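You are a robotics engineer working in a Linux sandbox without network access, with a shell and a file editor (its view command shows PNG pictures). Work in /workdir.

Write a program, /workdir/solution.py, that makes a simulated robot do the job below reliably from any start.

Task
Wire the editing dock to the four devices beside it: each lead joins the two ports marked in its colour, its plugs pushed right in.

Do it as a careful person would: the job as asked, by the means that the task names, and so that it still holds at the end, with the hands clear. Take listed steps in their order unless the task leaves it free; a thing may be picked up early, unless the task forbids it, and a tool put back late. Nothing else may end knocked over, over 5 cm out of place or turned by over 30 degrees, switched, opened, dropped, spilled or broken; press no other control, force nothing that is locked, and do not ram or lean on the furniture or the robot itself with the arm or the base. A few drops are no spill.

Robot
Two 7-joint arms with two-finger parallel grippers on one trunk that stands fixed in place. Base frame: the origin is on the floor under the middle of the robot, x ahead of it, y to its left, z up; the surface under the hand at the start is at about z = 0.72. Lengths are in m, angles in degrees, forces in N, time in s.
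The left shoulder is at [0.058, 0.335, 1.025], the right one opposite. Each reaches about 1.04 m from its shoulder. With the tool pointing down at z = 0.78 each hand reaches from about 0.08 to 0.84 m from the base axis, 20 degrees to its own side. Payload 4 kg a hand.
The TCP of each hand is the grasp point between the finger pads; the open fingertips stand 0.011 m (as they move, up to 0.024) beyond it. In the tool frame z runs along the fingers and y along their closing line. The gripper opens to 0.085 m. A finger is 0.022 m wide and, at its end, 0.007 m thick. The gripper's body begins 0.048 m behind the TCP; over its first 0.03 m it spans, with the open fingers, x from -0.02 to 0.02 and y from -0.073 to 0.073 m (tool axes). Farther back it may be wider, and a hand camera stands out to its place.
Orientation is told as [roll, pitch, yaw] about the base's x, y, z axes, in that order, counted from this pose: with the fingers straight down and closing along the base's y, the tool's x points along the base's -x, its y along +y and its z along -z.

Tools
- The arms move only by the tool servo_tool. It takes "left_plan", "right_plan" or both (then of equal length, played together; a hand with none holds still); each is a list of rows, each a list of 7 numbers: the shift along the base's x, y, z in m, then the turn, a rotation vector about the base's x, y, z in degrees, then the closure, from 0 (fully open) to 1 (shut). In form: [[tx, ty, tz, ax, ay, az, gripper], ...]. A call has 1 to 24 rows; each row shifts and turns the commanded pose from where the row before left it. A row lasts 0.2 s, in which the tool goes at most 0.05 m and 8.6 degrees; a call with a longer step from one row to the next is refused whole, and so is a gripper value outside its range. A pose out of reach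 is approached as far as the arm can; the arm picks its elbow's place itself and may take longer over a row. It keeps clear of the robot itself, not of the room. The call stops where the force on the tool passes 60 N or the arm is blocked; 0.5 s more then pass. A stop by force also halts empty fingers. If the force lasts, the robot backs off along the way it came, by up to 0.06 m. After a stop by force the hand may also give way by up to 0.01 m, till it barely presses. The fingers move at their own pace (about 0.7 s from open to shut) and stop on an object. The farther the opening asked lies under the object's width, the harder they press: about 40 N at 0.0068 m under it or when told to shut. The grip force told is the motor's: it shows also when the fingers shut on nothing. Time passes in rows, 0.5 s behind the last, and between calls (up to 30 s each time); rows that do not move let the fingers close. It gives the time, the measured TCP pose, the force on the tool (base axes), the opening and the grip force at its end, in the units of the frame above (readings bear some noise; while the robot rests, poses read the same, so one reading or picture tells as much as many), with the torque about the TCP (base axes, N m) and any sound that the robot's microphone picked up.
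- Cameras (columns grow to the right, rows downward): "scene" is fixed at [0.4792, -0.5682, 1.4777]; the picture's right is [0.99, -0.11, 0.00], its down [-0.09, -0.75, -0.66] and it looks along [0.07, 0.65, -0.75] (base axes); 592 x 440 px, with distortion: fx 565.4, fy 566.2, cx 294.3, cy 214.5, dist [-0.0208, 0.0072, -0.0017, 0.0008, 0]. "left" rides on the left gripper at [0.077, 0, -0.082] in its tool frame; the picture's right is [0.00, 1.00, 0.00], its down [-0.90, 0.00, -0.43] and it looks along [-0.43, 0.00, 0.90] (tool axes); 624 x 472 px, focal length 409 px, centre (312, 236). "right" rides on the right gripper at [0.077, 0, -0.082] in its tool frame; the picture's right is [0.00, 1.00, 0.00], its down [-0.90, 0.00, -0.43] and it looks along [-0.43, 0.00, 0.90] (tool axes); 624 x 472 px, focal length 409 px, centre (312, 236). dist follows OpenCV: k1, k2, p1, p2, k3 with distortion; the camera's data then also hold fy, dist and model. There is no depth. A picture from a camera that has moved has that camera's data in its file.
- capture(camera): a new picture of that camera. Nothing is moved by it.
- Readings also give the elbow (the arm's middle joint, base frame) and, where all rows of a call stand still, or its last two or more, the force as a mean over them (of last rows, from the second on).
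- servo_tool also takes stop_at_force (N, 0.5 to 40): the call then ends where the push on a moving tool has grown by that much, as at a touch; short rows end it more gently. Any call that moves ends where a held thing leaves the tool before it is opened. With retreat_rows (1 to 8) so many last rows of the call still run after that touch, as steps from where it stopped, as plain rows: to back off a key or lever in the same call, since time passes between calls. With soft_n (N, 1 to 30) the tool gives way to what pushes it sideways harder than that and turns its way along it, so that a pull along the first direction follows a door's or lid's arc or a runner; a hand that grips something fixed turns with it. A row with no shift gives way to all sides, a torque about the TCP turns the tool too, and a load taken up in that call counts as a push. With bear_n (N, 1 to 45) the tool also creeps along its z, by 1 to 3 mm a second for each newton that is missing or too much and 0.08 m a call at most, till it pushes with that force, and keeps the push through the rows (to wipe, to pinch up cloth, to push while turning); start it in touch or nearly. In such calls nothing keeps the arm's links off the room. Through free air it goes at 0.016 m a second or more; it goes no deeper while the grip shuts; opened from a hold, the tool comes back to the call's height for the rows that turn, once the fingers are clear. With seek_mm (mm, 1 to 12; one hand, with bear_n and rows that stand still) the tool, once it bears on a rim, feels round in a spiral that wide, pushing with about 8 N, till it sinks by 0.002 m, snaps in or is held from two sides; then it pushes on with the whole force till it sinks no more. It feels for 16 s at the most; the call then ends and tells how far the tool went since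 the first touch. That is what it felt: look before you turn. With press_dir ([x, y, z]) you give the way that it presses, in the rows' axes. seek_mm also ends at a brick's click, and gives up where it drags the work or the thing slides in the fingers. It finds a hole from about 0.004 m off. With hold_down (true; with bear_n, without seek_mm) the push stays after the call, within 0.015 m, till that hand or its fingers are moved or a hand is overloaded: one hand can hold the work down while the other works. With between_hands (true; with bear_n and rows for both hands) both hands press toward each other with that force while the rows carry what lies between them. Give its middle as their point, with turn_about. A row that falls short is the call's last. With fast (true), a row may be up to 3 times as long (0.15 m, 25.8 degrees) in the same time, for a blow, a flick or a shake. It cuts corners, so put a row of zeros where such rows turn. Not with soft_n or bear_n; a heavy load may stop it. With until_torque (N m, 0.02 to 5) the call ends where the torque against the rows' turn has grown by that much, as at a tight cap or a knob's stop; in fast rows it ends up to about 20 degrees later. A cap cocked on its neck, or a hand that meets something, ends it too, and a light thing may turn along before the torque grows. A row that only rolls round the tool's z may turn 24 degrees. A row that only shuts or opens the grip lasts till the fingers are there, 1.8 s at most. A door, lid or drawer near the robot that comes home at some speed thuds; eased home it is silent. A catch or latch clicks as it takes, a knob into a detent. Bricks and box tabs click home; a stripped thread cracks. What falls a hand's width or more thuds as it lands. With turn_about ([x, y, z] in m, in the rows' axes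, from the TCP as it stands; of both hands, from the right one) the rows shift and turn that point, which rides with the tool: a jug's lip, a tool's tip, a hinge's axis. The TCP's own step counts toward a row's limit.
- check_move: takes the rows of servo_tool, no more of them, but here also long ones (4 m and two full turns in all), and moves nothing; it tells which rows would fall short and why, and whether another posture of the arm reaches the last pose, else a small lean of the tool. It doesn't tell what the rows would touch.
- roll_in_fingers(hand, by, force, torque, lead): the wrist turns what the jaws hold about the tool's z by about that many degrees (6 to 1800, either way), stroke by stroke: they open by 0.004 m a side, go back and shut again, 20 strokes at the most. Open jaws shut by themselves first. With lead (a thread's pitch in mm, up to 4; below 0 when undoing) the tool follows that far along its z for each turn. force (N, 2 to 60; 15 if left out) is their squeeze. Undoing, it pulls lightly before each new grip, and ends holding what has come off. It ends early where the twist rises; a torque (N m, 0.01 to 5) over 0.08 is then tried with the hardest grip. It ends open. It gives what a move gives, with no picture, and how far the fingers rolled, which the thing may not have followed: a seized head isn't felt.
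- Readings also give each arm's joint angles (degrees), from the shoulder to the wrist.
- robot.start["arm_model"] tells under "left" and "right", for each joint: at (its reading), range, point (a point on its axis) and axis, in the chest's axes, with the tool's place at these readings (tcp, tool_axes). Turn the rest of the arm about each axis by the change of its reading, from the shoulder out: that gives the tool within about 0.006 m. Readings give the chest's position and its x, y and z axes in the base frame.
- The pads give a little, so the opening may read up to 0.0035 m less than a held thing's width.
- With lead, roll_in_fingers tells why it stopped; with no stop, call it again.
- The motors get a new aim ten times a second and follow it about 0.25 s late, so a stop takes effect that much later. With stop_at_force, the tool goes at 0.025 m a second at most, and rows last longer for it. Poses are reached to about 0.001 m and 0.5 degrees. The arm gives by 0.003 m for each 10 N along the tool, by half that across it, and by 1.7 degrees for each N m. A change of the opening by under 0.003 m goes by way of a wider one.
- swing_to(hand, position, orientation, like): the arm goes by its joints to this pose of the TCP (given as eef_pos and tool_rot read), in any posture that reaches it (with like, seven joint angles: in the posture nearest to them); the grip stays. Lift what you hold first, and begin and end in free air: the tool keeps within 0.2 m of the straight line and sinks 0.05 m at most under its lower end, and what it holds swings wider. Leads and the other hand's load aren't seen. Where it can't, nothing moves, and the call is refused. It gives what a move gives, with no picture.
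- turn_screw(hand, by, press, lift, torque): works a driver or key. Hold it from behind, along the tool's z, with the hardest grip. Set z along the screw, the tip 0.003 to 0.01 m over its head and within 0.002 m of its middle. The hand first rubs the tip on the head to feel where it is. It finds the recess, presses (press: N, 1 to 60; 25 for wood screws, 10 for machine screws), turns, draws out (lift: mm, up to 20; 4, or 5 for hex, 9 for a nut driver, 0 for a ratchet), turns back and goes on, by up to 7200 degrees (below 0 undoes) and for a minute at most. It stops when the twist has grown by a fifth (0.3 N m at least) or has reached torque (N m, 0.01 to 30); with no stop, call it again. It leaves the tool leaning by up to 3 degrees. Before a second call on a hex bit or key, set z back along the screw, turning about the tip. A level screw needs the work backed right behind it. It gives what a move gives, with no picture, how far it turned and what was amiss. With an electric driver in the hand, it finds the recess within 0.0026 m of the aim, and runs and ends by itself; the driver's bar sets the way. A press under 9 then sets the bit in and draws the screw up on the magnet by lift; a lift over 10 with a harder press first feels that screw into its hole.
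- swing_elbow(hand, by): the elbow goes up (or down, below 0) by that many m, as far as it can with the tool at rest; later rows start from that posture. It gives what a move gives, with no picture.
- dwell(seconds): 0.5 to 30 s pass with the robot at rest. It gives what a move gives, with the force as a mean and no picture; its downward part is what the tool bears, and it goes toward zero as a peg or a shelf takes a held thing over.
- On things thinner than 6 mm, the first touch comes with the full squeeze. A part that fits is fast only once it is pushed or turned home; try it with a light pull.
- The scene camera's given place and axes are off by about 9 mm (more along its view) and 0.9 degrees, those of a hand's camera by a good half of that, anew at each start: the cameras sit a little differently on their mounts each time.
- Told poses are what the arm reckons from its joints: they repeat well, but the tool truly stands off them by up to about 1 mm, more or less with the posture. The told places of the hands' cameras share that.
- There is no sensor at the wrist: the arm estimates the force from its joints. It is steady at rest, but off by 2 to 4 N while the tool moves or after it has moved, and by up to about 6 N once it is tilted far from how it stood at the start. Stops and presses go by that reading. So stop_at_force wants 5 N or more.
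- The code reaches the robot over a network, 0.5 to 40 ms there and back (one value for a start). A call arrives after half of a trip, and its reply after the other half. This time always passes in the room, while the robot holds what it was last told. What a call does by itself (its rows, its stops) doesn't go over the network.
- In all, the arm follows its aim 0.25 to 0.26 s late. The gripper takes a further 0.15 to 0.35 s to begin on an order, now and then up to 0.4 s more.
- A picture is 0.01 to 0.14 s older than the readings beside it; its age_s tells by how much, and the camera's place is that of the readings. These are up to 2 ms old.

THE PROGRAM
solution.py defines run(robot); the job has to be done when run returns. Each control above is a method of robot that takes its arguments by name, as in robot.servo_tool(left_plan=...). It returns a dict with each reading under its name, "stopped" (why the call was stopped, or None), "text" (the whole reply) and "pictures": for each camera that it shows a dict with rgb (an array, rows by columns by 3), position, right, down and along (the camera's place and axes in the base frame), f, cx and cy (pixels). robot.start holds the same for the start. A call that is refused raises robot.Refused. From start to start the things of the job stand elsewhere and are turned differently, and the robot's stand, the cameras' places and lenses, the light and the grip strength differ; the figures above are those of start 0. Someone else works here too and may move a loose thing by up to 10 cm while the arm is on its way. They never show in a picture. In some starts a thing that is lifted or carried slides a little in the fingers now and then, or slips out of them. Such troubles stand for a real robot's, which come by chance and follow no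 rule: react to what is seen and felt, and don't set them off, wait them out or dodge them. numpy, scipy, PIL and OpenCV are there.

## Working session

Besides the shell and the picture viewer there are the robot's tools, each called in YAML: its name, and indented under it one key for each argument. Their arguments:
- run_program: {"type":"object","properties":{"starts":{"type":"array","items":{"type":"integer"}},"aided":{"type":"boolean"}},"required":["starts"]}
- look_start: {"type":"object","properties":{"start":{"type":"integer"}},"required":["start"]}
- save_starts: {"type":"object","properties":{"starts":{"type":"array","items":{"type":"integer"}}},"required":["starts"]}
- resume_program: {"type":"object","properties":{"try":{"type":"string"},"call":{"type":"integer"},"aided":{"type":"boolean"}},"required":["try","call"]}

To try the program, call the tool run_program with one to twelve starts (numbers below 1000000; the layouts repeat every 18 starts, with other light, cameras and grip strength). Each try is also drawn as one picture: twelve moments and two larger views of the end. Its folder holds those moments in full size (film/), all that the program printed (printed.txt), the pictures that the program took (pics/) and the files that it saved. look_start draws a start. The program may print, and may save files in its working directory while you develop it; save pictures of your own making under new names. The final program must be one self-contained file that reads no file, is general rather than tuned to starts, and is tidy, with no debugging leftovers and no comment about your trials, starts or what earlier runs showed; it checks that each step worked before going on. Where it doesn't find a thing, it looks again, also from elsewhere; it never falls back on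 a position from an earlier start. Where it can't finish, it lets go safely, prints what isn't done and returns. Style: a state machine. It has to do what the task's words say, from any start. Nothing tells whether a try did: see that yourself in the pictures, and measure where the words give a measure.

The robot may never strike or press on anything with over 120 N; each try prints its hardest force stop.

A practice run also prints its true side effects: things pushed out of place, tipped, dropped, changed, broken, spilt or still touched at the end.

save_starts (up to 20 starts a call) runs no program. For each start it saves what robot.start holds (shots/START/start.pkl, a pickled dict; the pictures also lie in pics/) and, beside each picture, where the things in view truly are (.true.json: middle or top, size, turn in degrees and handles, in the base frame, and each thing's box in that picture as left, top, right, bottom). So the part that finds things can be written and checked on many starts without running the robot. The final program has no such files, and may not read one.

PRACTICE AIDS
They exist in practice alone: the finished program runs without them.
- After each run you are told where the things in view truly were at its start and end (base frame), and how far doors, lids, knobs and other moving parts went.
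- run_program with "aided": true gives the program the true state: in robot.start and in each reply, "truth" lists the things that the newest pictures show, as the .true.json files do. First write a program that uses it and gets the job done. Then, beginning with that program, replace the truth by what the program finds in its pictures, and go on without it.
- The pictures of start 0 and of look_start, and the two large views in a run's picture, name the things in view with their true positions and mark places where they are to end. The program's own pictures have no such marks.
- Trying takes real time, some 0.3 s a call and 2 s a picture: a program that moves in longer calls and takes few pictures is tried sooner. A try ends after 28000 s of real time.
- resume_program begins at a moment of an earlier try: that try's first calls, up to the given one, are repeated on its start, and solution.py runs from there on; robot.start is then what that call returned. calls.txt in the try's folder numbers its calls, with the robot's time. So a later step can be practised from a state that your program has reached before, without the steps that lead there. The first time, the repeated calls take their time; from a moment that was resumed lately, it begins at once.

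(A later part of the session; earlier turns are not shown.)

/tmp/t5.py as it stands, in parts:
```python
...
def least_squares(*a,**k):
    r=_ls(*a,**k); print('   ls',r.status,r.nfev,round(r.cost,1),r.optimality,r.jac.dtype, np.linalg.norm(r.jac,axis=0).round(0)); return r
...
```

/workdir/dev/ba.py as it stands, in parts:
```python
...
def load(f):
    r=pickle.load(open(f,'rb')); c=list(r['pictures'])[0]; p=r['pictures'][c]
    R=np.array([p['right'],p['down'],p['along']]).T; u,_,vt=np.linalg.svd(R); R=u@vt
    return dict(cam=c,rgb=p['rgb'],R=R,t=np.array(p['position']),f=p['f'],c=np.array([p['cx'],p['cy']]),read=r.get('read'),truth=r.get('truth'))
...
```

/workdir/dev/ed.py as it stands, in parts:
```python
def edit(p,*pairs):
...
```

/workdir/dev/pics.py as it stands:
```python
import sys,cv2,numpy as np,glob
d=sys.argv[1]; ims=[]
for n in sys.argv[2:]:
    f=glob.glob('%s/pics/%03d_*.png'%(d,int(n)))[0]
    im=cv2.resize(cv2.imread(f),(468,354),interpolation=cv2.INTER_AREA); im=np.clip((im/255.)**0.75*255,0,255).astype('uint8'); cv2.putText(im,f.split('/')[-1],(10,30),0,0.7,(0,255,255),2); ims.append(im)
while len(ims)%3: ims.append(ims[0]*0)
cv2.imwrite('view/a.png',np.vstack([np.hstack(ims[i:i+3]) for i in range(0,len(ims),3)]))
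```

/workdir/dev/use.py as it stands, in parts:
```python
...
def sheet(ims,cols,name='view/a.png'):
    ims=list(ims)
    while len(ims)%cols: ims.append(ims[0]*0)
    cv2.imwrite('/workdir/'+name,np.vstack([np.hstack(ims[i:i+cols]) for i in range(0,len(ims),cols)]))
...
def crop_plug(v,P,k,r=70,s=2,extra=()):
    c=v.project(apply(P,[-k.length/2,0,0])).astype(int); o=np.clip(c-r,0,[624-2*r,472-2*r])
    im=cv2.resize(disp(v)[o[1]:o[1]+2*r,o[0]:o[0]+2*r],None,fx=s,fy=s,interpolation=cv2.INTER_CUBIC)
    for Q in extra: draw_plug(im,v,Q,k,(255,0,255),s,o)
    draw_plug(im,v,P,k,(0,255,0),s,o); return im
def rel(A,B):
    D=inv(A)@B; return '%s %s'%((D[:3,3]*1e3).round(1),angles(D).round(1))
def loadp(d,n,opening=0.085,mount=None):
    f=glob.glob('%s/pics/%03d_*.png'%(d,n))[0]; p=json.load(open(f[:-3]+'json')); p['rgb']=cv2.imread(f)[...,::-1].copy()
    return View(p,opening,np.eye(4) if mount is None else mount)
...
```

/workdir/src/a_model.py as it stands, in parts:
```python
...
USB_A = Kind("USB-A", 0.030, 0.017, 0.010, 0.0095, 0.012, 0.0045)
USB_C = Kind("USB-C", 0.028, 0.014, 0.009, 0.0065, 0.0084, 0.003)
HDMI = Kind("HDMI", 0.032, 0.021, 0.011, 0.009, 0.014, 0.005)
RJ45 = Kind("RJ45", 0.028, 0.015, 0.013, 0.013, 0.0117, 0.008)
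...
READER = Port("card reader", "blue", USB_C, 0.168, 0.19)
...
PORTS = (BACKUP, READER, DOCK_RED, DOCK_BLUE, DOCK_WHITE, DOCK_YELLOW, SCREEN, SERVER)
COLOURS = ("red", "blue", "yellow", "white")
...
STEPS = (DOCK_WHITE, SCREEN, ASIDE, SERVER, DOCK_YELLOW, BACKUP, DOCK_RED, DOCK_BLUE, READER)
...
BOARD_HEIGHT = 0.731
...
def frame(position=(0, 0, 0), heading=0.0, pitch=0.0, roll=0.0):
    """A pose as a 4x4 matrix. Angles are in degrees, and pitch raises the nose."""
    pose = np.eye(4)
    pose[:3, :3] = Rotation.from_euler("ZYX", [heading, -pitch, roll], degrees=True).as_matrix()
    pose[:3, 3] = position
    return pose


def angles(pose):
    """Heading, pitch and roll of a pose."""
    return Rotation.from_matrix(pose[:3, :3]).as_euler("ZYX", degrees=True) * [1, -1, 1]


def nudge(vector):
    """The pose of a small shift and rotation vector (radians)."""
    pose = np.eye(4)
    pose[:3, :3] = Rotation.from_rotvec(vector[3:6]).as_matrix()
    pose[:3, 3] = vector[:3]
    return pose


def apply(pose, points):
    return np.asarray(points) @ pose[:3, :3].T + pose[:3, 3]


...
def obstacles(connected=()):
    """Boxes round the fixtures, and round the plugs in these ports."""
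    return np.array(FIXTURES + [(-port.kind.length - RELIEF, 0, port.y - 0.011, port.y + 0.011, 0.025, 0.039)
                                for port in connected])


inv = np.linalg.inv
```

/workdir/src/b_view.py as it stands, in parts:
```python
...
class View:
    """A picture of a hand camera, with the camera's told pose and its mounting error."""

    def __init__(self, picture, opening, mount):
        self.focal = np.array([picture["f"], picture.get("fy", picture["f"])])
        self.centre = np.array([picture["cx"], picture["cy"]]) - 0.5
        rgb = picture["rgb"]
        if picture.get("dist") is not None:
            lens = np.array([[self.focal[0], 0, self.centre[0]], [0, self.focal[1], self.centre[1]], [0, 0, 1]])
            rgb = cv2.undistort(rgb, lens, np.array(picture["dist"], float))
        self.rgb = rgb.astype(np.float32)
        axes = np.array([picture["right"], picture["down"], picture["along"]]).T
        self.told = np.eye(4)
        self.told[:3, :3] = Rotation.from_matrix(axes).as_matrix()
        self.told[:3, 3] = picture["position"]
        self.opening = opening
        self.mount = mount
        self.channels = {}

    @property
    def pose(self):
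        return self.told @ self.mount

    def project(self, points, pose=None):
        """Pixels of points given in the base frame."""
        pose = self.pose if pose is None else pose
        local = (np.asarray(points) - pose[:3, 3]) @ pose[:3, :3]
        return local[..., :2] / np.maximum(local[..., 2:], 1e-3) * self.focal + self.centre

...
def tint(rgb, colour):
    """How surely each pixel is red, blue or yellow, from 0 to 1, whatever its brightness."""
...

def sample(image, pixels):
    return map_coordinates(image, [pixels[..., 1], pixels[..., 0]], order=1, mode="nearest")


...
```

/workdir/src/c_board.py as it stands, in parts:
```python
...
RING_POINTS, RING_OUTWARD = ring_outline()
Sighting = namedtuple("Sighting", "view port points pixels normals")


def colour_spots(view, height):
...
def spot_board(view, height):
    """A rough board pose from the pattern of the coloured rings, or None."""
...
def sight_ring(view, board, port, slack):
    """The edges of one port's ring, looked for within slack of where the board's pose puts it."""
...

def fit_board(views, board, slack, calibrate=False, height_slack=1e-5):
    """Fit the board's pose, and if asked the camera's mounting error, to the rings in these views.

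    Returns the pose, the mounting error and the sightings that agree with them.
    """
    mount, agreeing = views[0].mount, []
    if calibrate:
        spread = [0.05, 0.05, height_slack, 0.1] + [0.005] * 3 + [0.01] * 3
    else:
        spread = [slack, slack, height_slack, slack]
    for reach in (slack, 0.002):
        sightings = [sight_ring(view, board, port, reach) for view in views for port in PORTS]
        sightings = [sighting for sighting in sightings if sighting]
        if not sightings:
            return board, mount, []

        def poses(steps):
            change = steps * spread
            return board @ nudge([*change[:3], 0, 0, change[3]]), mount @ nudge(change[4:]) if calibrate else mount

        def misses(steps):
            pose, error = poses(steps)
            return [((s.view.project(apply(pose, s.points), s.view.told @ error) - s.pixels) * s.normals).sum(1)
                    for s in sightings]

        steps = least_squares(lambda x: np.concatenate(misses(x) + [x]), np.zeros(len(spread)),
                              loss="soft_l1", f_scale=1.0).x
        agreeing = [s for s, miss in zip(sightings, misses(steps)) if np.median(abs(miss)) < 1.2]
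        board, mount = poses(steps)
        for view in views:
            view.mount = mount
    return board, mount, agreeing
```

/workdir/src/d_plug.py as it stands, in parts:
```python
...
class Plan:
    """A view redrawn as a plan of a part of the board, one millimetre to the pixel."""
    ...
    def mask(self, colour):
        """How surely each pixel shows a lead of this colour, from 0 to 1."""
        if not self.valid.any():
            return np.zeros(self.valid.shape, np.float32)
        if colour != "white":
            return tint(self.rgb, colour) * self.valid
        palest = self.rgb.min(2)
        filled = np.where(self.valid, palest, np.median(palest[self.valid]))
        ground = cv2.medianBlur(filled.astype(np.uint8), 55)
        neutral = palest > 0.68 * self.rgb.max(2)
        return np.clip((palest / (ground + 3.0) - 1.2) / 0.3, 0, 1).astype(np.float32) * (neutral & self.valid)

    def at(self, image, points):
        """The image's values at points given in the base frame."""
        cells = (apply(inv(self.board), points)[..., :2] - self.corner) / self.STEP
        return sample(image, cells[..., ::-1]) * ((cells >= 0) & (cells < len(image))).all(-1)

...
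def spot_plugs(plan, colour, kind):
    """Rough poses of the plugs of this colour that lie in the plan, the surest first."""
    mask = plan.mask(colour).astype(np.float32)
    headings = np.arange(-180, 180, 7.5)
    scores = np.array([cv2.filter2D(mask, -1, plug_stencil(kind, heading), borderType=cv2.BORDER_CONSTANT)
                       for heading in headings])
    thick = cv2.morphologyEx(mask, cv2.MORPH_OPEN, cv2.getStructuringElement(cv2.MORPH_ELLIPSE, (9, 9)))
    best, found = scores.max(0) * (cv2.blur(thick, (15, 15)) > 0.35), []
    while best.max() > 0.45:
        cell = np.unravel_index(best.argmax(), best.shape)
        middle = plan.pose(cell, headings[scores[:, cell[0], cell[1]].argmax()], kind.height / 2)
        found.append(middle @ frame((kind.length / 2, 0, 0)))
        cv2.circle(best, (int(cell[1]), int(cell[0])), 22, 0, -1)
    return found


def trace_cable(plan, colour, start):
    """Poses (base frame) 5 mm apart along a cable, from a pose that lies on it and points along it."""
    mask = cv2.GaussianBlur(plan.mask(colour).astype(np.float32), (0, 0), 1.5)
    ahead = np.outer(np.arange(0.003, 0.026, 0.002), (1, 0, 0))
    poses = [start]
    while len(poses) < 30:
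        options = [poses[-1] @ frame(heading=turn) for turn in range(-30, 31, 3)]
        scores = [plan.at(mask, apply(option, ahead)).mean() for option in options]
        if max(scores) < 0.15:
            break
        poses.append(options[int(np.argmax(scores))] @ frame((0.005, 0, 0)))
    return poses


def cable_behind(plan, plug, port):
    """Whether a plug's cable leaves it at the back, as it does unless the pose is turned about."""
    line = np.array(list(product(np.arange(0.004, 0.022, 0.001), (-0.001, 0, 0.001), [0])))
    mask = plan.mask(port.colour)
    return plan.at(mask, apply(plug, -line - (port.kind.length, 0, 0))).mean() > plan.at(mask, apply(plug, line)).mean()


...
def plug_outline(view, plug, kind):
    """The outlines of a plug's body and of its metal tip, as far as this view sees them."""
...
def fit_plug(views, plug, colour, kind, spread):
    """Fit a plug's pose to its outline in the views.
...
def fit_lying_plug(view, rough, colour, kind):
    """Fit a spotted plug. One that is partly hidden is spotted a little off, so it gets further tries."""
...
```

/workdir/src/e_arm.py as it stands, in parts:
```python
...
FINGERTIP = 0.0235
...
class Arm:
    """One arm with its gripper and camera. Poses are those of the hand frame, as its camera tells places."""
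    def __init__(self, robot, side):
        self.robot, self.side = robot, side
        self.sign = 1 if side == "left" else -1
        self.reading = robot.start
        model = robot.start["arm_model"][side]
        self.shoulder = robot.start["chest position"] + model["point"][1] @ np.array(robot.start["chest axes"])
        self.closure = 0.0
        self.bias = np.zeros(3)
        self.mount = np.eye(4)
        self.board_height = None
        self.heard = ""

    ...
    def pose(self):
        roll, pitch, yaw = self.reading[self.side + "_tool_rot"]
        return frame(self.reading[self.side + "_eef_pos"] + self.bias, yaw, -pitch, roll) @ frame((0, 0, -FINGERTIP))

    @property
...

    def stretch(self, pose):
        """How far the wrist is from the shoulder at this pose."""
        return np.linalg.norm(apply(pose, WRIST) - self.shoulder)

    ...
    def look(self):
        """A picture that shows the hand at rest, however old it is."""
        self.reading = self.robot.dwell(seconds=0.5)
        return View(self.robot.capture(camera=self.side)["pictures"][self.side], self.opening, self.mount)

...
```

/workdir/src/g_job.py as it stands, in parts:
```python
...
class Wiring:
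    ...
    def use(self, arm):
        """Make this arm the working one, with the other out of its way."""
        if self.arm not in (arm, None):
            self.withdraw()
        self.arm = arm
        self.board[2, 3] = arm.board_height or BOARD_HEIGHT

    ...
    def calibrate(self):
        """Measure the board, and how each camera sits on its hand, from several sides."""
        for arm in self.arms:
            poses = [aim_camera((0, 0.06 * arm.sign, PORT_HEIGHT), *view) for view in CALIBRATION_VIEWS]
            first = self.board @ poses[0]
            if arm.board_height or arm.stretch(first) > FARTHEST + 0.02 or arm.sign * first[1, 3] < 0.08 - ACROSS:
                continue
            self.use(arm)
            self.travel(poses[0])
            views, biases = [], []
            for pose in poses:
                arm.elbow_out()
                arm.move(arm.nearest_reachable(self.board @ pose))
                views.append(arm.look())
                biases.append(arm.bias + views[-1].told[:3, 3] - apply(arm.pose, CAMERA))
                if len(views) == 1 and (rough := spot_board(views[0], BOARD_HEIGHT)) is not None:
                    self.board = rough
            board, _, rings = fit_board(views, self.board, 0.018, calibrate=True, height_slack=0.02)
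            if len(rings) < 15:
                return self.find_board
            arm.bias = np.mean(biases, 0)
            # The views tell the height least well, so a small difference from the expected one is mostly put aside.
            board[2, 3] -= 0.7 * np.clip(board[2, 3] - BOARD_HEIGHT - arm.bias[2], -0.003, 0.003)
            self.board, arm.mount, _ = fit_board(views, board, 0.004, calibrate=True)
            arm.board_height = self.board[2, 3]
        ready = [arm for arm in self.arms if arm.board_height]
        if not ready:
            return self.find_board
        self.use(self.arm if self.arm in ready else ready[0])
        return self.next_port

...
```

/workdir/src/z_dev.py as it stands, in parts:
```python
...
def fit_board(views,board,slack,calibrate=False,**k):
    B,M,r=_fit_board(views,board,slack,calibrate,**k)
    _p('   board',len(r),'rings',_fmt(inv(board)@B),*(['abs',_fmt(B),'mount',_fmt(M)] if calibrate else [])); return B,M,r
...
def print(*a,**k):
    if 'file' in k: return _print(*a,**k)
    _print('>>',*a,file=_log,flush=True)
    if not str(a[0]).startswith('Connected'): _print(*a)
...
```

View /workdir/view/a.png

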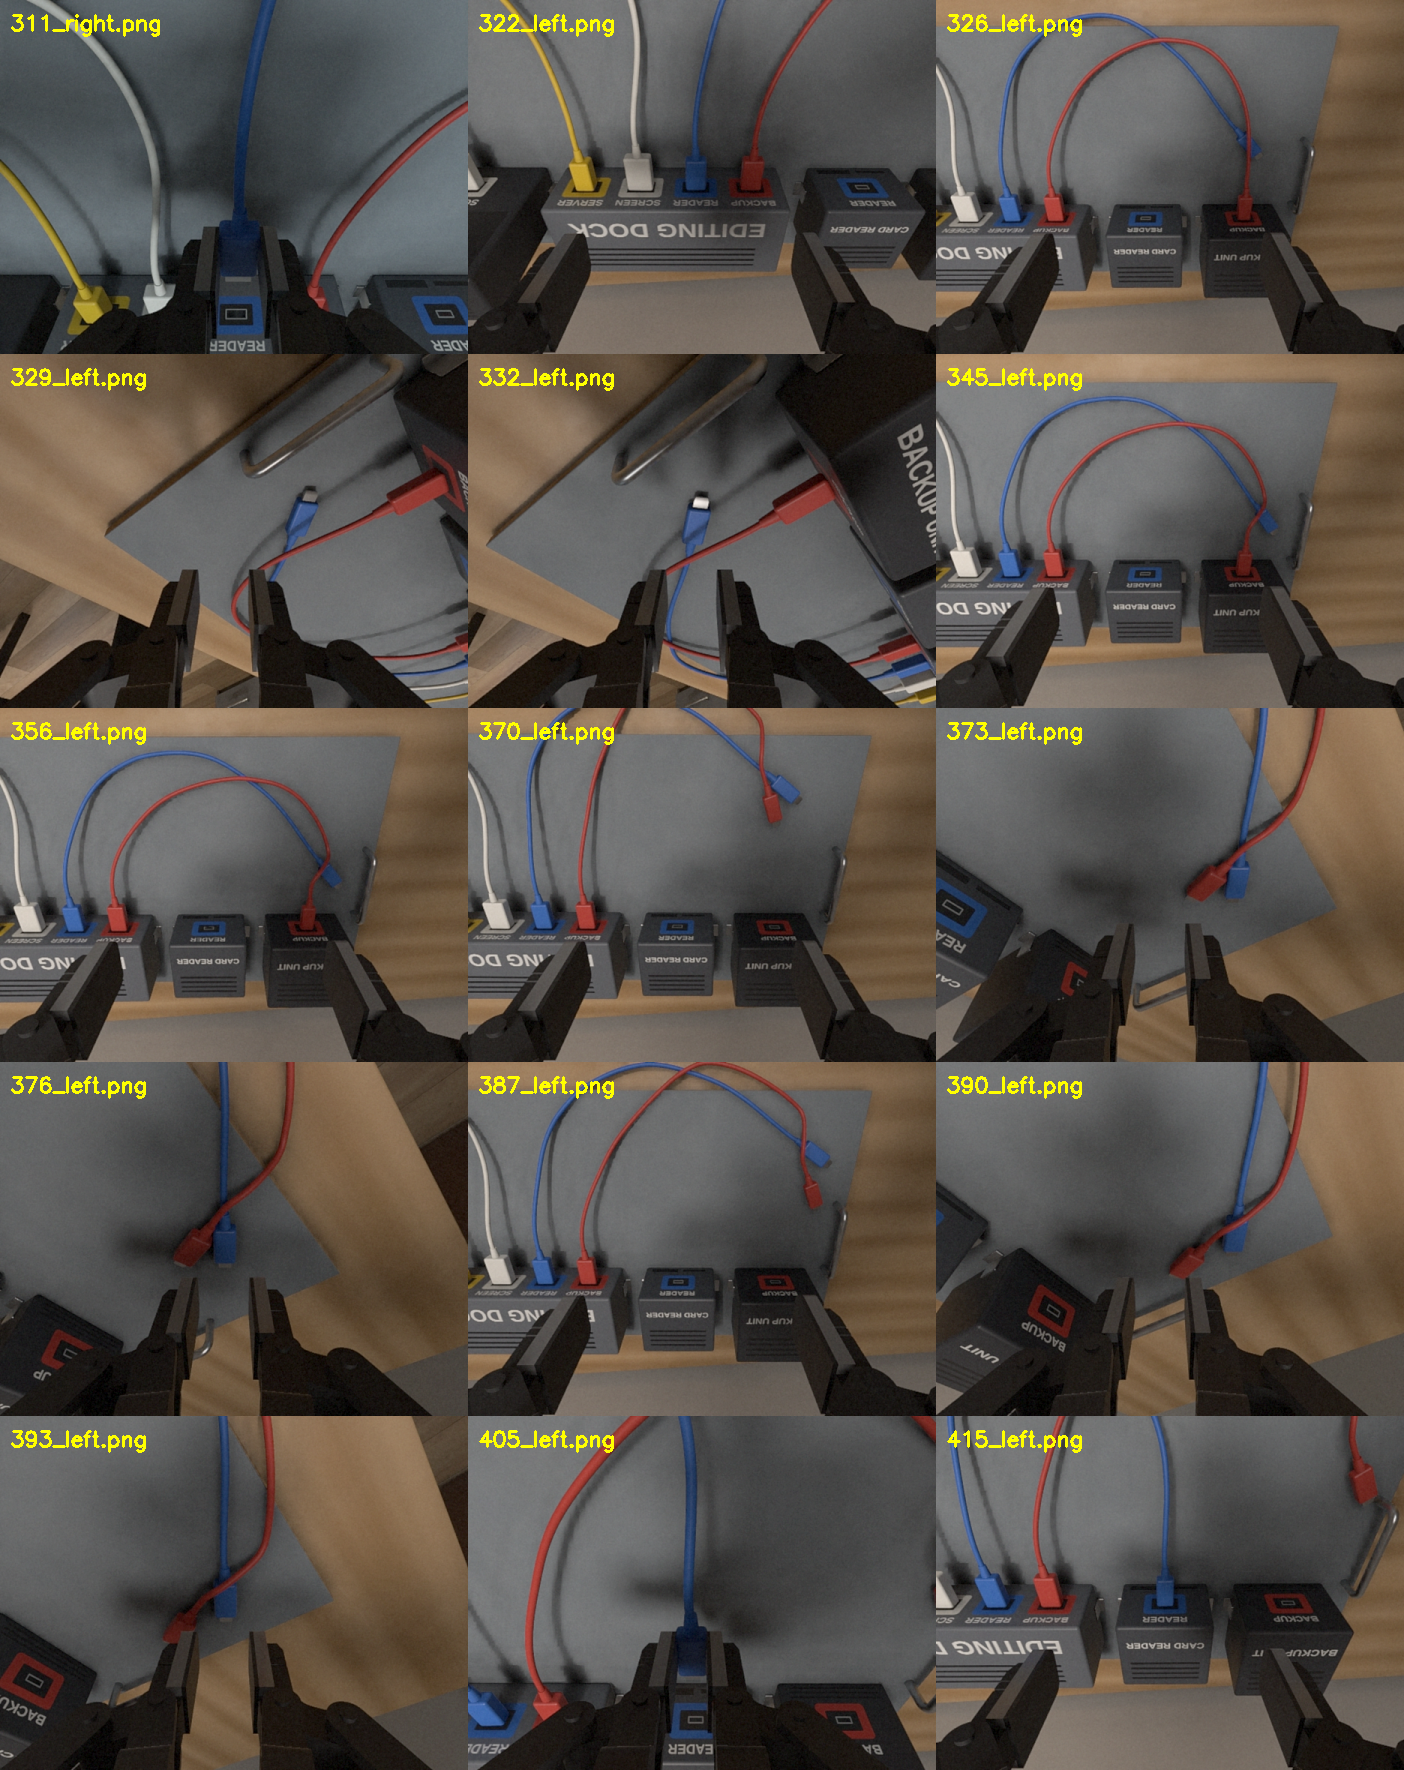

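```bash
cd /workdir && python dev/pics.py runs/020_start3011 305 309 313 316 331 334 337 346 349; grep -n "" runs/020_start3011/calls.txt | sed -n 283,300p | tr '\n' ';'
```

```text
283:283 381.5 s servo_tool;284:284 385.8 s servo_tool;285:285 387.5 s servo_tool;286:286 389.6 s servo_tool;287:287 390.7 s servo_tool;288:288 392.8 s servo_tool;289:289 394.5 s servo_tool;290:290 395.9 s servo_tool;291:291 397.4 s servo_tool;292:292 398.5 s dwell;293:293 398.5 s capture;294:294 400.8 s servo_tool;295:295 401.8 s dwell;296:296 401.8 s capture;297:297 402.9 s servo_tool;298:298 403.9 s dwell;299:299 403.9 s capture;300:300 405.2 s servo_tool;
```

View /workdir/view/a.png

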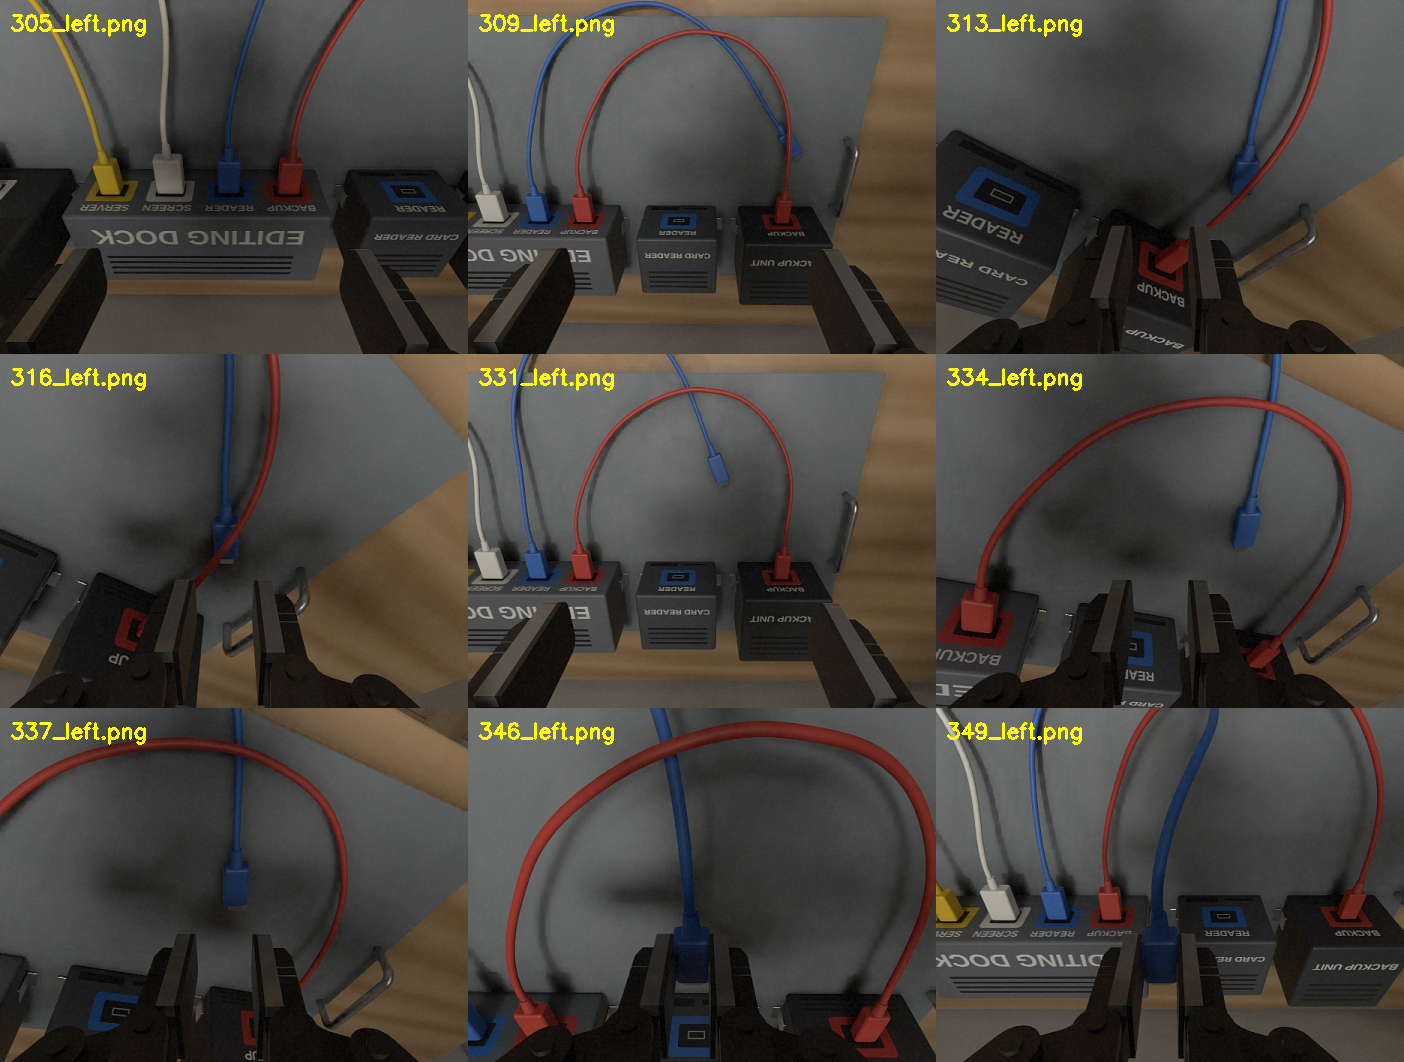

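```bash
cd /workdir && ls runs/020_start3003/pics/*left.png | xargs -n1 basename | head -12 | tr '\n' ' '; cat > /tmp/t13.py <<'E'
exec(open('/workdir/dev/use.py').read())
d='runs/020_start3003'
ns=[int(os.path.basename(f)[:3]) for f in sorted(glob.glob(d+'/pics/*left.png'))][2:9]
vs=[loadp(d,n) for n in ns]
b=spot_board(vs[0],BOARD_HEIGHT)
B,M,r=fit_board(vs,b,0.018,calibrate=True,height_slack=0.02); print(len(r),B[:3,3],angles(B),M[:3,3]*1e3,angles(M))
boxes=obstacles([p for p in PORTS if p is not READER]); ims=[]
for n in (326,345,356):
    v=loadp(d,n,mount=M); B2,_,_=fit_board([v],B,0.006)
    plan=Plan(v,B2,USB_C.height/2,(-0.14,0.19),0.24,boxes)
    for rough in spot_plugs(plan,'blue',USB_C)[:4]:
        P,seen=fit_lying_plug(v,rough,'blue',USB_C); print(n,rel(B2,rough),rel(B2,P),round(seen,2),cable_behind(plan,P,READER))
        ims.append(crop_plug(v,P,USB_C,r=60,s=4,extra=[rough]))
sheet(ims,3)
E
python /tmp/t13.py
```

```text
000_left.png 012_left.png 047_left.png 051_left.png 054_left.png 058_left.png 061_left.png 066_left.png 070_left.png 075_left.png 078_left.png 082_left.png 37 [0.7274 0.0479 0.7294] [-5.2719 -0.      0.    ] [  4.922   -0.3166 -10.9693] [ 0.1476 -0.018   0.3435]
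326 [-94.5 257.9   4.5] [-127.5   -0.     0. ] [-90.3 261.9   4.8] [-128.1    0.2    0.1] 0.55 True
345 [-38.9 312.5   4.5] [37.5 -0.   0. ] [-41.  311.    4.3] [37.1 -0.1  0.2] 0.83 True
356 [-38.9 312.5   4.5] [37.5 -0.   0. ] [-41.  311.3   4.2] [39.  -0.5 -0. ] 0.85 Truexargs: basename: terminated by signal 13
```

View /workdir/view/a.png

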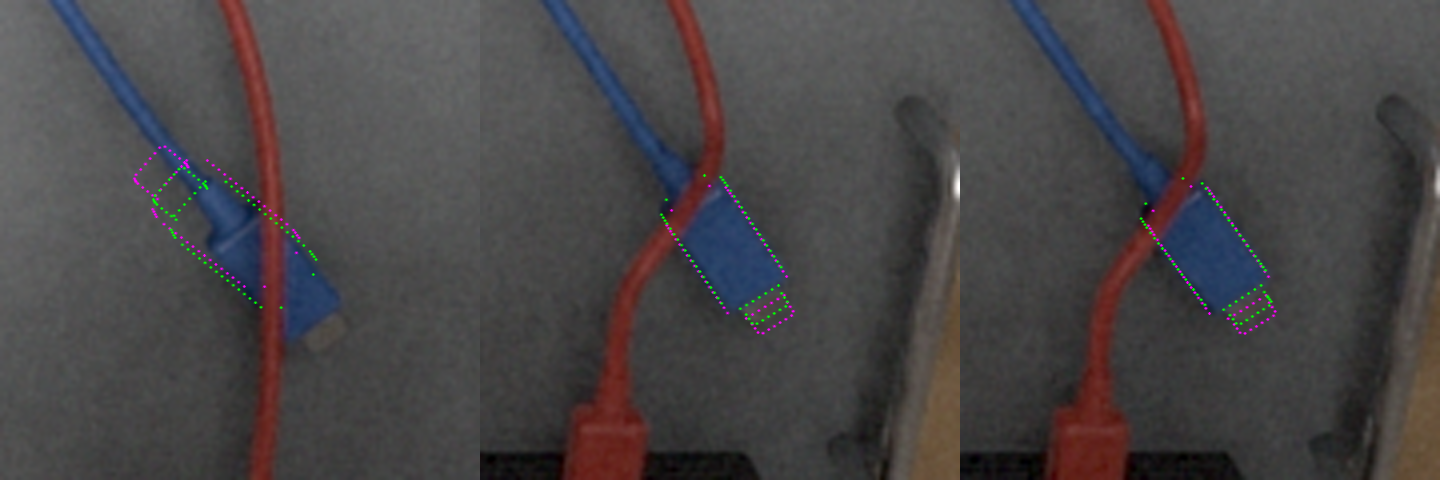

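```bash
cd /workdir && cp -r src /tmp/src_020 && cat dev/ed.py && cat > /tmp/e1.py <<'E'
exec(open('/workdir/dev/ed.py').read())
edit('src/b_view.py',
('''    """A picture of a hand camera, with the camera's told pose and its mounting error."""

    def __init__(self, picture, opening, mount):''','''    """A picture of a hand camera, with the camera's told pose and what is known to be wrong with it.

    errors holds the camera's shift and turn on its mount, then the offsets of the joints whose twists are given.
    """

    def __init__(self, picture, opening, twists, errors):'''),
('''        self.opening = opening
        self.mount = mount
        self.channels = {}

    @property
    def pose(self):
        return self.told @ self.mount
''','''        self.opening, self.twists, self.errors = opening, twists, errors
        self.pose = self.corrected(errors)
        self.channels = {}

    def corrected(self, errors):
        return nudge(errors[6:] @ self.twists) @ self.told @ nudge(errors[:6])
'''))
s=open('src/c_board.py').read()
a=s.index('def fit_board(')
s=s[:a]+'''def fit_board(views, board, slack, calibrate=False, height_slack=1e-5):
    """Fit the board's pose, and if asked the errors of the camera and the joints, to the rings in these views.

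    Returns the pose, the errors and the sightings that agree with them.
    """
    errors, agreeing = views[0].errors, []
    spread = np.r_[0.05, 0.05, height_slack, 0.1, USUAL_ERRORS] if calibrate else np.r_[slack, slack, height_slack, slack]
    for reach in (slack, 0.002):
        sightings = [sight_ring(view, board, port, reach) for view in views for port in PORTS]
        sightings = [sighting for sighting in sightings if sighting]
        if not sightings:
            return board, errors, []

        def solution(steps):
            change = steps * spread
            return board @ nudge([*change[:3], 0, 0, change[3]]), change[4:] if calibrate else errors

        def misses(steps):
            pose, trial = solution(steps)
            cameras = {view: view.corrected(trial) for view in views}
            return [((s.view.project(apply(pose, s.points), cameras[s.view]) - s.pixels) * s.normals).sum(1)
                    for s in sightings]

        steps = least_squares(lambda x: np.concatenate(misses(x) + [x]), np.zeros(len(spread)), loss="soft_l1").x
        agreeing = [s for s, miss in zip(sightings, misses(steps)) if np.median(abs(miss)) < 1.2]
        board, errors = solution(steps)
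        for view in views:
            view.errors, view.pose = errors, view.corrected(errors)
    return board, errors, agreeing
'''
s=s.replace('''Sighting = namedtuple("Sighting", "view port points pixels normals")
''','''Sighting = namedtuple("Sighting", "view port points pixels normals")
USUAL_ERRORS = np.r_[[0.006] * 3, np.radians([0.6] * 3 + [0.05] * 5)]
''')
open('src/c_board.py','w').write(s)
edit('src/e_arm.py',
('''        model = robot.start["arm_model"][side]
        self.shoulder = robot.start["chest position"] + model["point"][1] @ np.array(robot.start["chest axes"])
''','''        self.model = robot.start["arm_model"][side]
        self.chest = frame(robot.start["chest position"])
        self.chest[:3, :3] = np.transpose(robot.start["chest axes"])
        self.shoulder = apply(self.chest, self.model["point"][1])
'''),
('''        self.mount = np.eye(4)
''','''        self.errors = np.zeros(len(USUAL_ERRORS))
'''),
('''        return frame(self.reading[self.side + "_eef_pos"] + self.bias, yaw, -pitch, roll) @ frame((0, 0, -FINGERTIP))
''','''        told = frame(self.reading[self.side + "_eef_pos"] + self.bias, yaw, -pitch, roll)
        return nudge(self.errors[6:] @ self.twists()) @ told @ frame((0, 0, -FINGERTIP))
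'''),
('''    def stretch(self, pose):''','''    def twists(self):
        """How the hand shifts and turns in the base frame, for each radian of the five middle joints."""
        turns = np.radians(np.subtract(self.reading[self.side + "_joint angles"], self.model["at"]))
        link, rows = self.chest, []
        for turn, point, axis in zip(turns, np.array(self.model["point"]), np.array(self.model["axis"])):
            link = link @ nudge([*point, *(turn * axis)]) @ frame(-point)
            along = link[:3, :3] @ axis
            rows.append([*np.cross(apply(link, point), along), *along])
        return np.array(rows[1:-1])

    def stretch(self, pose):'''),
('''        return View(self.robot.capture(camera=self.side)["pictures"][self.side], self.opening, self.mount)''',
'''        picture = self.robot.capture(camera=self.side)["pictures"][self.side]
        return View(picture, self.opening, self.twists(), self.errors)'''))
edit('src/g_job.py',
('"""Measure the board, and how each camera sits on its hand, from several sides."""','"""Measure the board from several sides, and with it the errors of each arm and its camera."""'),
('if len(rings) < 15:','if len(rings) < (28 if self.searches == 1 else 15):'),
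('self.board, arm.mount, _ =','self.board, arm.errors, _ ='))
edit('src/d_plug.py',
('''    def at(self, image, points):''','''    def bridged(self, colour):
        """The colour's mask, carried on under the cables that cross it."""
        mask = self.mask(colour)
        others = np.max([self.mask(other) for other in COLOURS if other != colour], 0)
        covered = cv2.dilate(others, disc(5))
        return np.maximum(mask, np.minimum(cv2.morphologyEx(mask, cv2.MORPH_CLOSE, disc(13)), covered))

    def at(self, image, points):'''),
('''            return tint(self.rgb, colour) * self.valid''','''            return (tint(self.rgb, colour) * self.valid).astype(np.float32)'''),
('mask = plan.mask(colour).astype(np.float32)\n','mask = plan.bridged(colour)\n'),
('cv2.getStructuringElement(cv2.MORPH_ELLIPSE, (9, 9))','disc(9)'),
('cv2.GaussianBlur(plan.mask(colour).astype(np.float32), (0, 0), 1.5)','cv2.GaussianBlur(plan.bridged(colour), (0, 0), 1.5)'),
('''np.arange(0.004, 0.022, 0.001), (-0.001, 0, 0.001), [0])))
    mask = plan.mask(port.colour)''','''np.arange(0.004, 0.03, 0.001), (-0.001, 0, 0.001), [0])))
    mask = plan.bridged(port.colour)'''))
edit('src/c_board.py',('cv2.getStructuringElement(cv2.MORPH_ELLIPSE, (9, 9))','disc(9)'))
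edit('src/b_view.py',('def sample(image, pixels):','''def disc(width):
    return cv2.getStructuringElement(cv2.MORPH_ELLIPSE, (width, width))


def sample(image, pixels):'''))
E
python /tmp/e1.py; cat > dev/use.py <<'E'
import glob,pickle,json,time,sys,os
for _f in sorted(glob.glob('/workdir/src/[a-y]_*.py')): exec(compile(open(_f).read(),_f,'exec'))
np.set_printoptions(precision=4,suppress=True,linewidth=170)
class _R: pass
def arm_of(d,side):
    st=pickle.load(open(sorted(glob.glob(d+'/state*.pkl'))[0],'rb'))['start']; r=_R(); r.start=st; return Arm(r,side)
def as_errors(m):
    m=np.asarray(m)
    return m if m.ndim==1 else np.r_[m[:3,3],Rotation.from_matrix(m[:3,:3]).as_rotvec(),np.zeros(5)]
def loadv(f,errors=None):
    r=pickle.load(open(f,'rb')); c=list(r['pictures'])[0]; arm=arm_of(os.path.dirname(f),c); arm.reading=r['read']
    e=np.zeros(11) if errors is None else as_errors(r['extra']['mount']) if isinstance(errors,str) else as_errors(errors)
    v=View(r['pictures'][c],r['read'][c+'_grip_width'],arm.twists(),e); v.cam=c; v.read=r['read']; v.truth=r.get('truth'); v.tag=r.get('tag'); v.extra=r.get('extra'); v.file=f
    arm.errors=e; arm.bias=r['extra']['bias']; v.hand=arm.pose
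    return v
def loadp(d,n,opening=0.085,errors=np.zeros(11)):
    f=glob.glob('%s/pics/%03d_*.png'%(d,n))[0]; p=json.load(open(f[:-3]+'json')); p['rgb']=cv2.imread(f)[...,::-1].copy()
    return View(p,opening,np.zeros((5,6)),errors)
def disp(v,g=0.7): return np.ascontiguousarray(np.clip((v.rgb[...,::-1]/255.)**g*255,0,255).astype('uint8'))
def sheet(ims,cols,name='view/a.png'):
    ims=list(ims)
    while len(ims)%cols: ims.append(ims[0]*0)
    cv2.imwrite('/workdir/'+name,np.vstack([np.hstack(ims[i:i+cols]) for i in range(0,len(ims),cols)]))
KINDS={17:USB_A,14:USB_C,21:HDMI,15:RJ45}
def true_plugs(truth):
    out=[]
    for t in truth or []:
        if 'plug' in t['name']:
            k=KINDS[round(t['size'][0]*1000)]
            out.append((t['name'].split()[0],k,frame(t['centre'],t['yaw']+90)@frame((t['size'][2]/2-k.tip,0,0)),t['tilt']))
    return out
def draw_plug(im,v,P,k,col=(0,255,0),s=1,o=(0,0)):
    pts=np.concatenate(plug_outline(v,P,k))[:,0]
    for q in (v.project(apply(P,pts))+0.5-o)*s-0.5: cv2.circle(im,tuple(np.round(q*16).astype(int)),12,col,-1,cv2.LINE_AA,4)
def crop_plug(v,P,k,r=70,s=2,extra=()):
    c=v.project(apply(P,[-k.length/2,0,0])).astype(int); o=np.clip(c-r,0,[624-2*r,472-2*r])
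    im=cv2.resize(disp(v)[o[1]:o[1]+2*r,o[0]:o[0]+2*r],None,fx=s,fy=s,interpolation=cv2.INTER_CUBIC)
    for Q in extra: draw_plug(im,v,Q,k,(255,0,255),s,o)
    draw_plug(im,v,P,k,(0,255,0),s,o); return im
def rel(A,B):
    D=inv(A)@B; return '%s %s'%((D[:3,3]*1e3).round(1),angles(D).round(1))
E
cat > /tmp/t14.py <<'E'
exec(open('/workdir/dev/use.py').read())
from multiprocessing import Pool
def one(a):
    d,side=a; global USUAL_ERRORS
    fs=sorted(glob.glob(d+'/cap*.pkl')); al=[(f,pickle.load(open(f,'rb'))) for f in fs]; al=[(f,r['tag'],r['extra']) for f,r in al if side in r['pictures']]
    cal=[f for f,t,_ in al if t=='calibrate']; aims=[f for f,t,_ in al if t=='aim']
    if not cal or not aims: return None
    bias=[e for f,t,e in al if t=='aim'][0]['bias']; out=d[5:]+' '+side[0]
    for sig in (1e-4,0.03,0.1):
        USUAL_ERRORS=np.r_[[0.006]*3,np.radians([0.6]*3+[sig]*5)]
        vs=[loadv(f) for f in cal]; b=spot_board(vs[0],BOARD_HEIGHT)
        b,_,r=fit_board(vs,b,0.018,calibrate=True,height_slack=0.02); dz=b[2,3]-BOARD_HEIGHT-bias[2]
        b[2,3]-=0.7*np.clip(dz,-0.003,0.003); b,e,_=fit_board(vs,b,0.004,calibrate=True)
        ys=[]; seen=set()
        for f in aims:
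            v=loadv(f,e); x=v.extra
            if x['port'] in seen or len(ys)>1: continue
            seen.add(x['port']); p=STEPS[x['port']]
            P,s=fit_plug([v],v.hand@x['held'],p.colour,p.kind,(0.004,0.002,0.0008,3,2.5,1)); ys.append((inv(v.hand)@P@frame((-0.014,0,0)))[1,3]*1e3)
        out+=' | n%d dz %4.1f y %4.1f m %s dq %.2f'%(len(r),dz*1e3,np.mean(ys),(e[:3]*1e3).round(1),np.degrees(abs(e[6:]).max()))
    return out
jobs=[(d,s) for d in sorted(glob.glob('runs/019_*')+glob.glob('runs/021_*'))[::-1] for s in('left','right')]
with Pool(2) as p:
    for o in p.imap(one,jobs):
        if o: print(o,flush=True)
E
OMP_NUM_THREADS=1 python /tmp/t14.py
```

```text
def edit(p,*pairs):
    s=open(p).read()
    for a,b in pairs:
        if isinstance(a,tuple):
            i=s.index(a[0]); j=s.index(a[1],i); s=s[:i]+b+s[j:]
        else:
            assert s.count(a)==1,(p,a,s.count(a)); s=s.replace(a,b)
    open(p,'w').write(s)
021_start3010 l | n17 dz -4.0 y -3.8 m [-6.4  5.8 -7.9] dq 0.00 | n37 dz -0.6 y  0.6 m [ 1.2  2.  -9.9] dq 0.59 | n37 dz -0.3 y  0.6 m [ 1.2  1.9 -9.7] dq 0.60
019_start2011 l | n34 dz  0.7 y  0.6 m [-2.7 -4.2 -1.6] dq 0.00 | n35 dz  0.6 y  0.5 m [-3.  -3.4 -2.6] dq 0.15 | n35 dz  0.1 y  0.5 m [-3.  -3.1 -2.8] dq 0.14
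019_start2011 r | n35 dz  1.3 y  0.8 m [ 1.3 -0.8  8.1] dq 0.00 | n35 dz  0.7 y  0.3 m [ 0.6 -0.1  7.5] dq 0.07 | n35 dz  0.5 y  0.2 m [ 0.4 -0.2  7.4] dq 0.08
019_start2010 l | n38 dz  0.5 y -0.3 m [ 1.3  0.6 -6.6] dq 0.00 | n38 dz  0.2 y -0.1 m [ 1.5  0.8 -6.7] dq 0.03 | n38 dz  0.4 y -0.0 m [ 1.6  0.8 -6.7] dq 0.04
019_start2010 r | n35 dz  0.4 y -0.6 m [-3.1  3.4 10.9] dq 0.00 | n35 dz  0.7 y  0.1 m [-2.3  3.1 10.4] dq 0.15 | n35 dz  1.1 y  0.1 m [-2.3  3.2 10.4] dq 0.17
019_start2009 l | n35 dz  0.0 y -1.0 m [ 1.6  1.  -0.5] dq 0.00 | n35 dz  0.1 y -0.8 m [ 1.9  1.1 -0.6] dq 0.02 | n35 dz  0.3 y -0.9 m [ 1.7  1.1 -0.6] dq 0.02
019_start2009 r | n36 dz  0.1 y -0.4 m [-2.7  4.2 -2.4] dq 0.00 | n36 dz  0.2 y -0.4 m [-2.7  4.3 -2.4] dq 0.00 | n36 dz  0.5 y -0.3 m [-2.6  4.2 -2.4] dq 0.01
019_start2007 l | n37 dz  1.0 y -0.3 m [-0.4  1.2 -5. ] dq 0.00 | n37 dz  0.7 y  0.1 m [ 0.2  1.7 -5.4] dq 0.04 | n37 dz  0.8 y  0.1 m [ 0.2  1.8 -5.4] dq 0.04
019_start2007 r | n35 dz  1.2 y  0.1 m [ 0.5 -3.5  2.8] dq 0.00 | n35 dz  1.3 y  2.1 m [ 0.6 -2.7  2.1] dq 0.09 | n35 dz  1.5 y  0.2 m [ 0.5 -2.6  2. ] dq 0.10
019_start2004 l | n37 dz -0.5 y -0.4 m [ 2.3 -1.2 -9.6] dq 0.00 | n37 dz  0.2 y -0.1 m [ 2.8 -1.2 -9.6] dq 0.06 | n37 dz  0.3 y -0.1 m [ 2.9 -1.1 -9.8] dq 0.08
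019_start2004 r | n35 dz  0.4 y -0.5 m [ 0.4 -3.6 -1.1] dq 0.00 | n35 dz  0.2 y -0.4 m [ 0.8 -3.4 -0.9] dq 0.07 | n35 dz  0.5 y -0.3 m [ 0.9 -3.5 -0.6] dq 0.09
019_start1999 l | n35 dz  1.1 y  0.9 m [ 7.8 -3.1  5.4] dq 0.00 | n35 dz  1.1 y  0.7 m [ 7.2 -3.   5.5] dq 0.10 | n35 dz  0.9 y  0.6 m [ 6.9 -3.   5.6] dq 0.15
019_start1025 l | n35 dz  0.6 y -0.2 m [-8.4 -1.1 -4.8] dq 0.00 | n35 dz  0.8 y  0.2 m [-7.8 -0.7 -5.2] dq 0.06 | n35 dz  1.1 y  0.3 m [-7.7 -0.5 -5.4] dq 0.07
019_start1025 r | n35 dz  0.5 y -0.0 m [ 0.9  1.3 -0.2] dq 0.00 | n35 dz  0.7 y  0.1 m [ 1.3  1.7 -0. ] dq 0.05 | n35 dz  1.3 y  0.2 m [1.4 1.8 0.1] dq 0.06
019_start1024 l | n36 dz  0.7 y  0.2 m [ 1.2  0.9 -3.1] dq 0.00 | n36 dz  0.3 y  0.3 m [ 1.3  1.3 -2.9] dq 0.11 | n36 dz  0.5 y  0.3 m [ 1.3  1.2 -2.8] dq 0.13
019_start1024 r | n35 dz  0.3 y  0.5 m [ 1.8  0.4 -4. ] dq 0.00 | n35 dz  0.4 y  0.7 m [ 2.3  0.6 -4. ] dq 0.05 | n35 dz  0.3 y  0.6 m [ 2.4  0.7 -3.9] dq 0.07
019_start1023 l | n35 dz  0.1 y  0.1 m [ 1.2 -0.8 -1.5] dq 0.00 | n35 dz  0.8 y  0.1 m [ 1.3 -0.8 -1.7] dq 0.06 | n35 dz  1.4 y  0.1 m [ 1.2 -0.8 -1.8] dq 0.09
019_start1023 r | n35 dz  0.5 y -0.1 m [3.3 3.6 2.8] dq 0.00 | n35 dz  0.5 y -0.1 m [3.5 3.9 2.5] dq 0.04 | n35 dz  0.3 y -0.1 m [3.4 4.  2.3] dq 0.06
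019_start1011 l | n36 dz  0.5 y  0.1 m [1.3 3.8 8.1] dq 0.00 | n36 dz  0.8 y  0.4 m [1.8 3.9 7.9] dq 0.03 | n36 dz  1.1 y  0.5 m [1.9 3.9 7.7] dq 0.04
019_start1011 r | n36 dz  0.6 y -0.3 m [-6.5  2.9 -2.7] dq 0.00 | n36 dz  0.6 y -0.2 m [-6.4  3.3 -2.7] dq 0.05 | n36 dz  0.8 y -0.2 m [-6.4  3.3 -2.8] dq 0.06
019_start1010 l | n35 dz  0.5 y  0.4 m [ 4.  -3.5  8.6] dq 0.00 | n35 dz  0.3 y  0.3 m [ 3.8 -3.1  8.5] dq 0.03 | n35 dz  0.3 y  0.3 m [ 3.8 -3.   8.4] dq 0.04
019_start1010 r | n34 dz  0.6 y  0.2 m [-0.4 -1.6  3.5] dq 0.00 | n34 dz  0.1 y  0.3 m [-0.3 -1.2  3.5] dq 0.04 | n34 dz -0.4 y  0.2 m [-0.3 -1.   3.3] dq 0.07
019_start1008 l | n37 dz  0.4 y  0.8 m [  4.5   2.3 -11.2] dq 0.00 | n37 dz  0.3 y  0.8 m [  4.6   2.5 -11.4] dq 0.03 | n37 dz  0.2 y  0.8 m [  4.6   2.6 -11.5] dq 0.03
019_start1008 r | n35 dz -0.1 y -0.1 m [-5.9  1.9  4.2] dq 0.00 | n35 dz  0.0 y  0.0 m [-5.8  1.9  4. ] dq 0.03 | n35 dz  0.2 y  0.1 m [-5.8  1.9  4. ] dq 0.04
```

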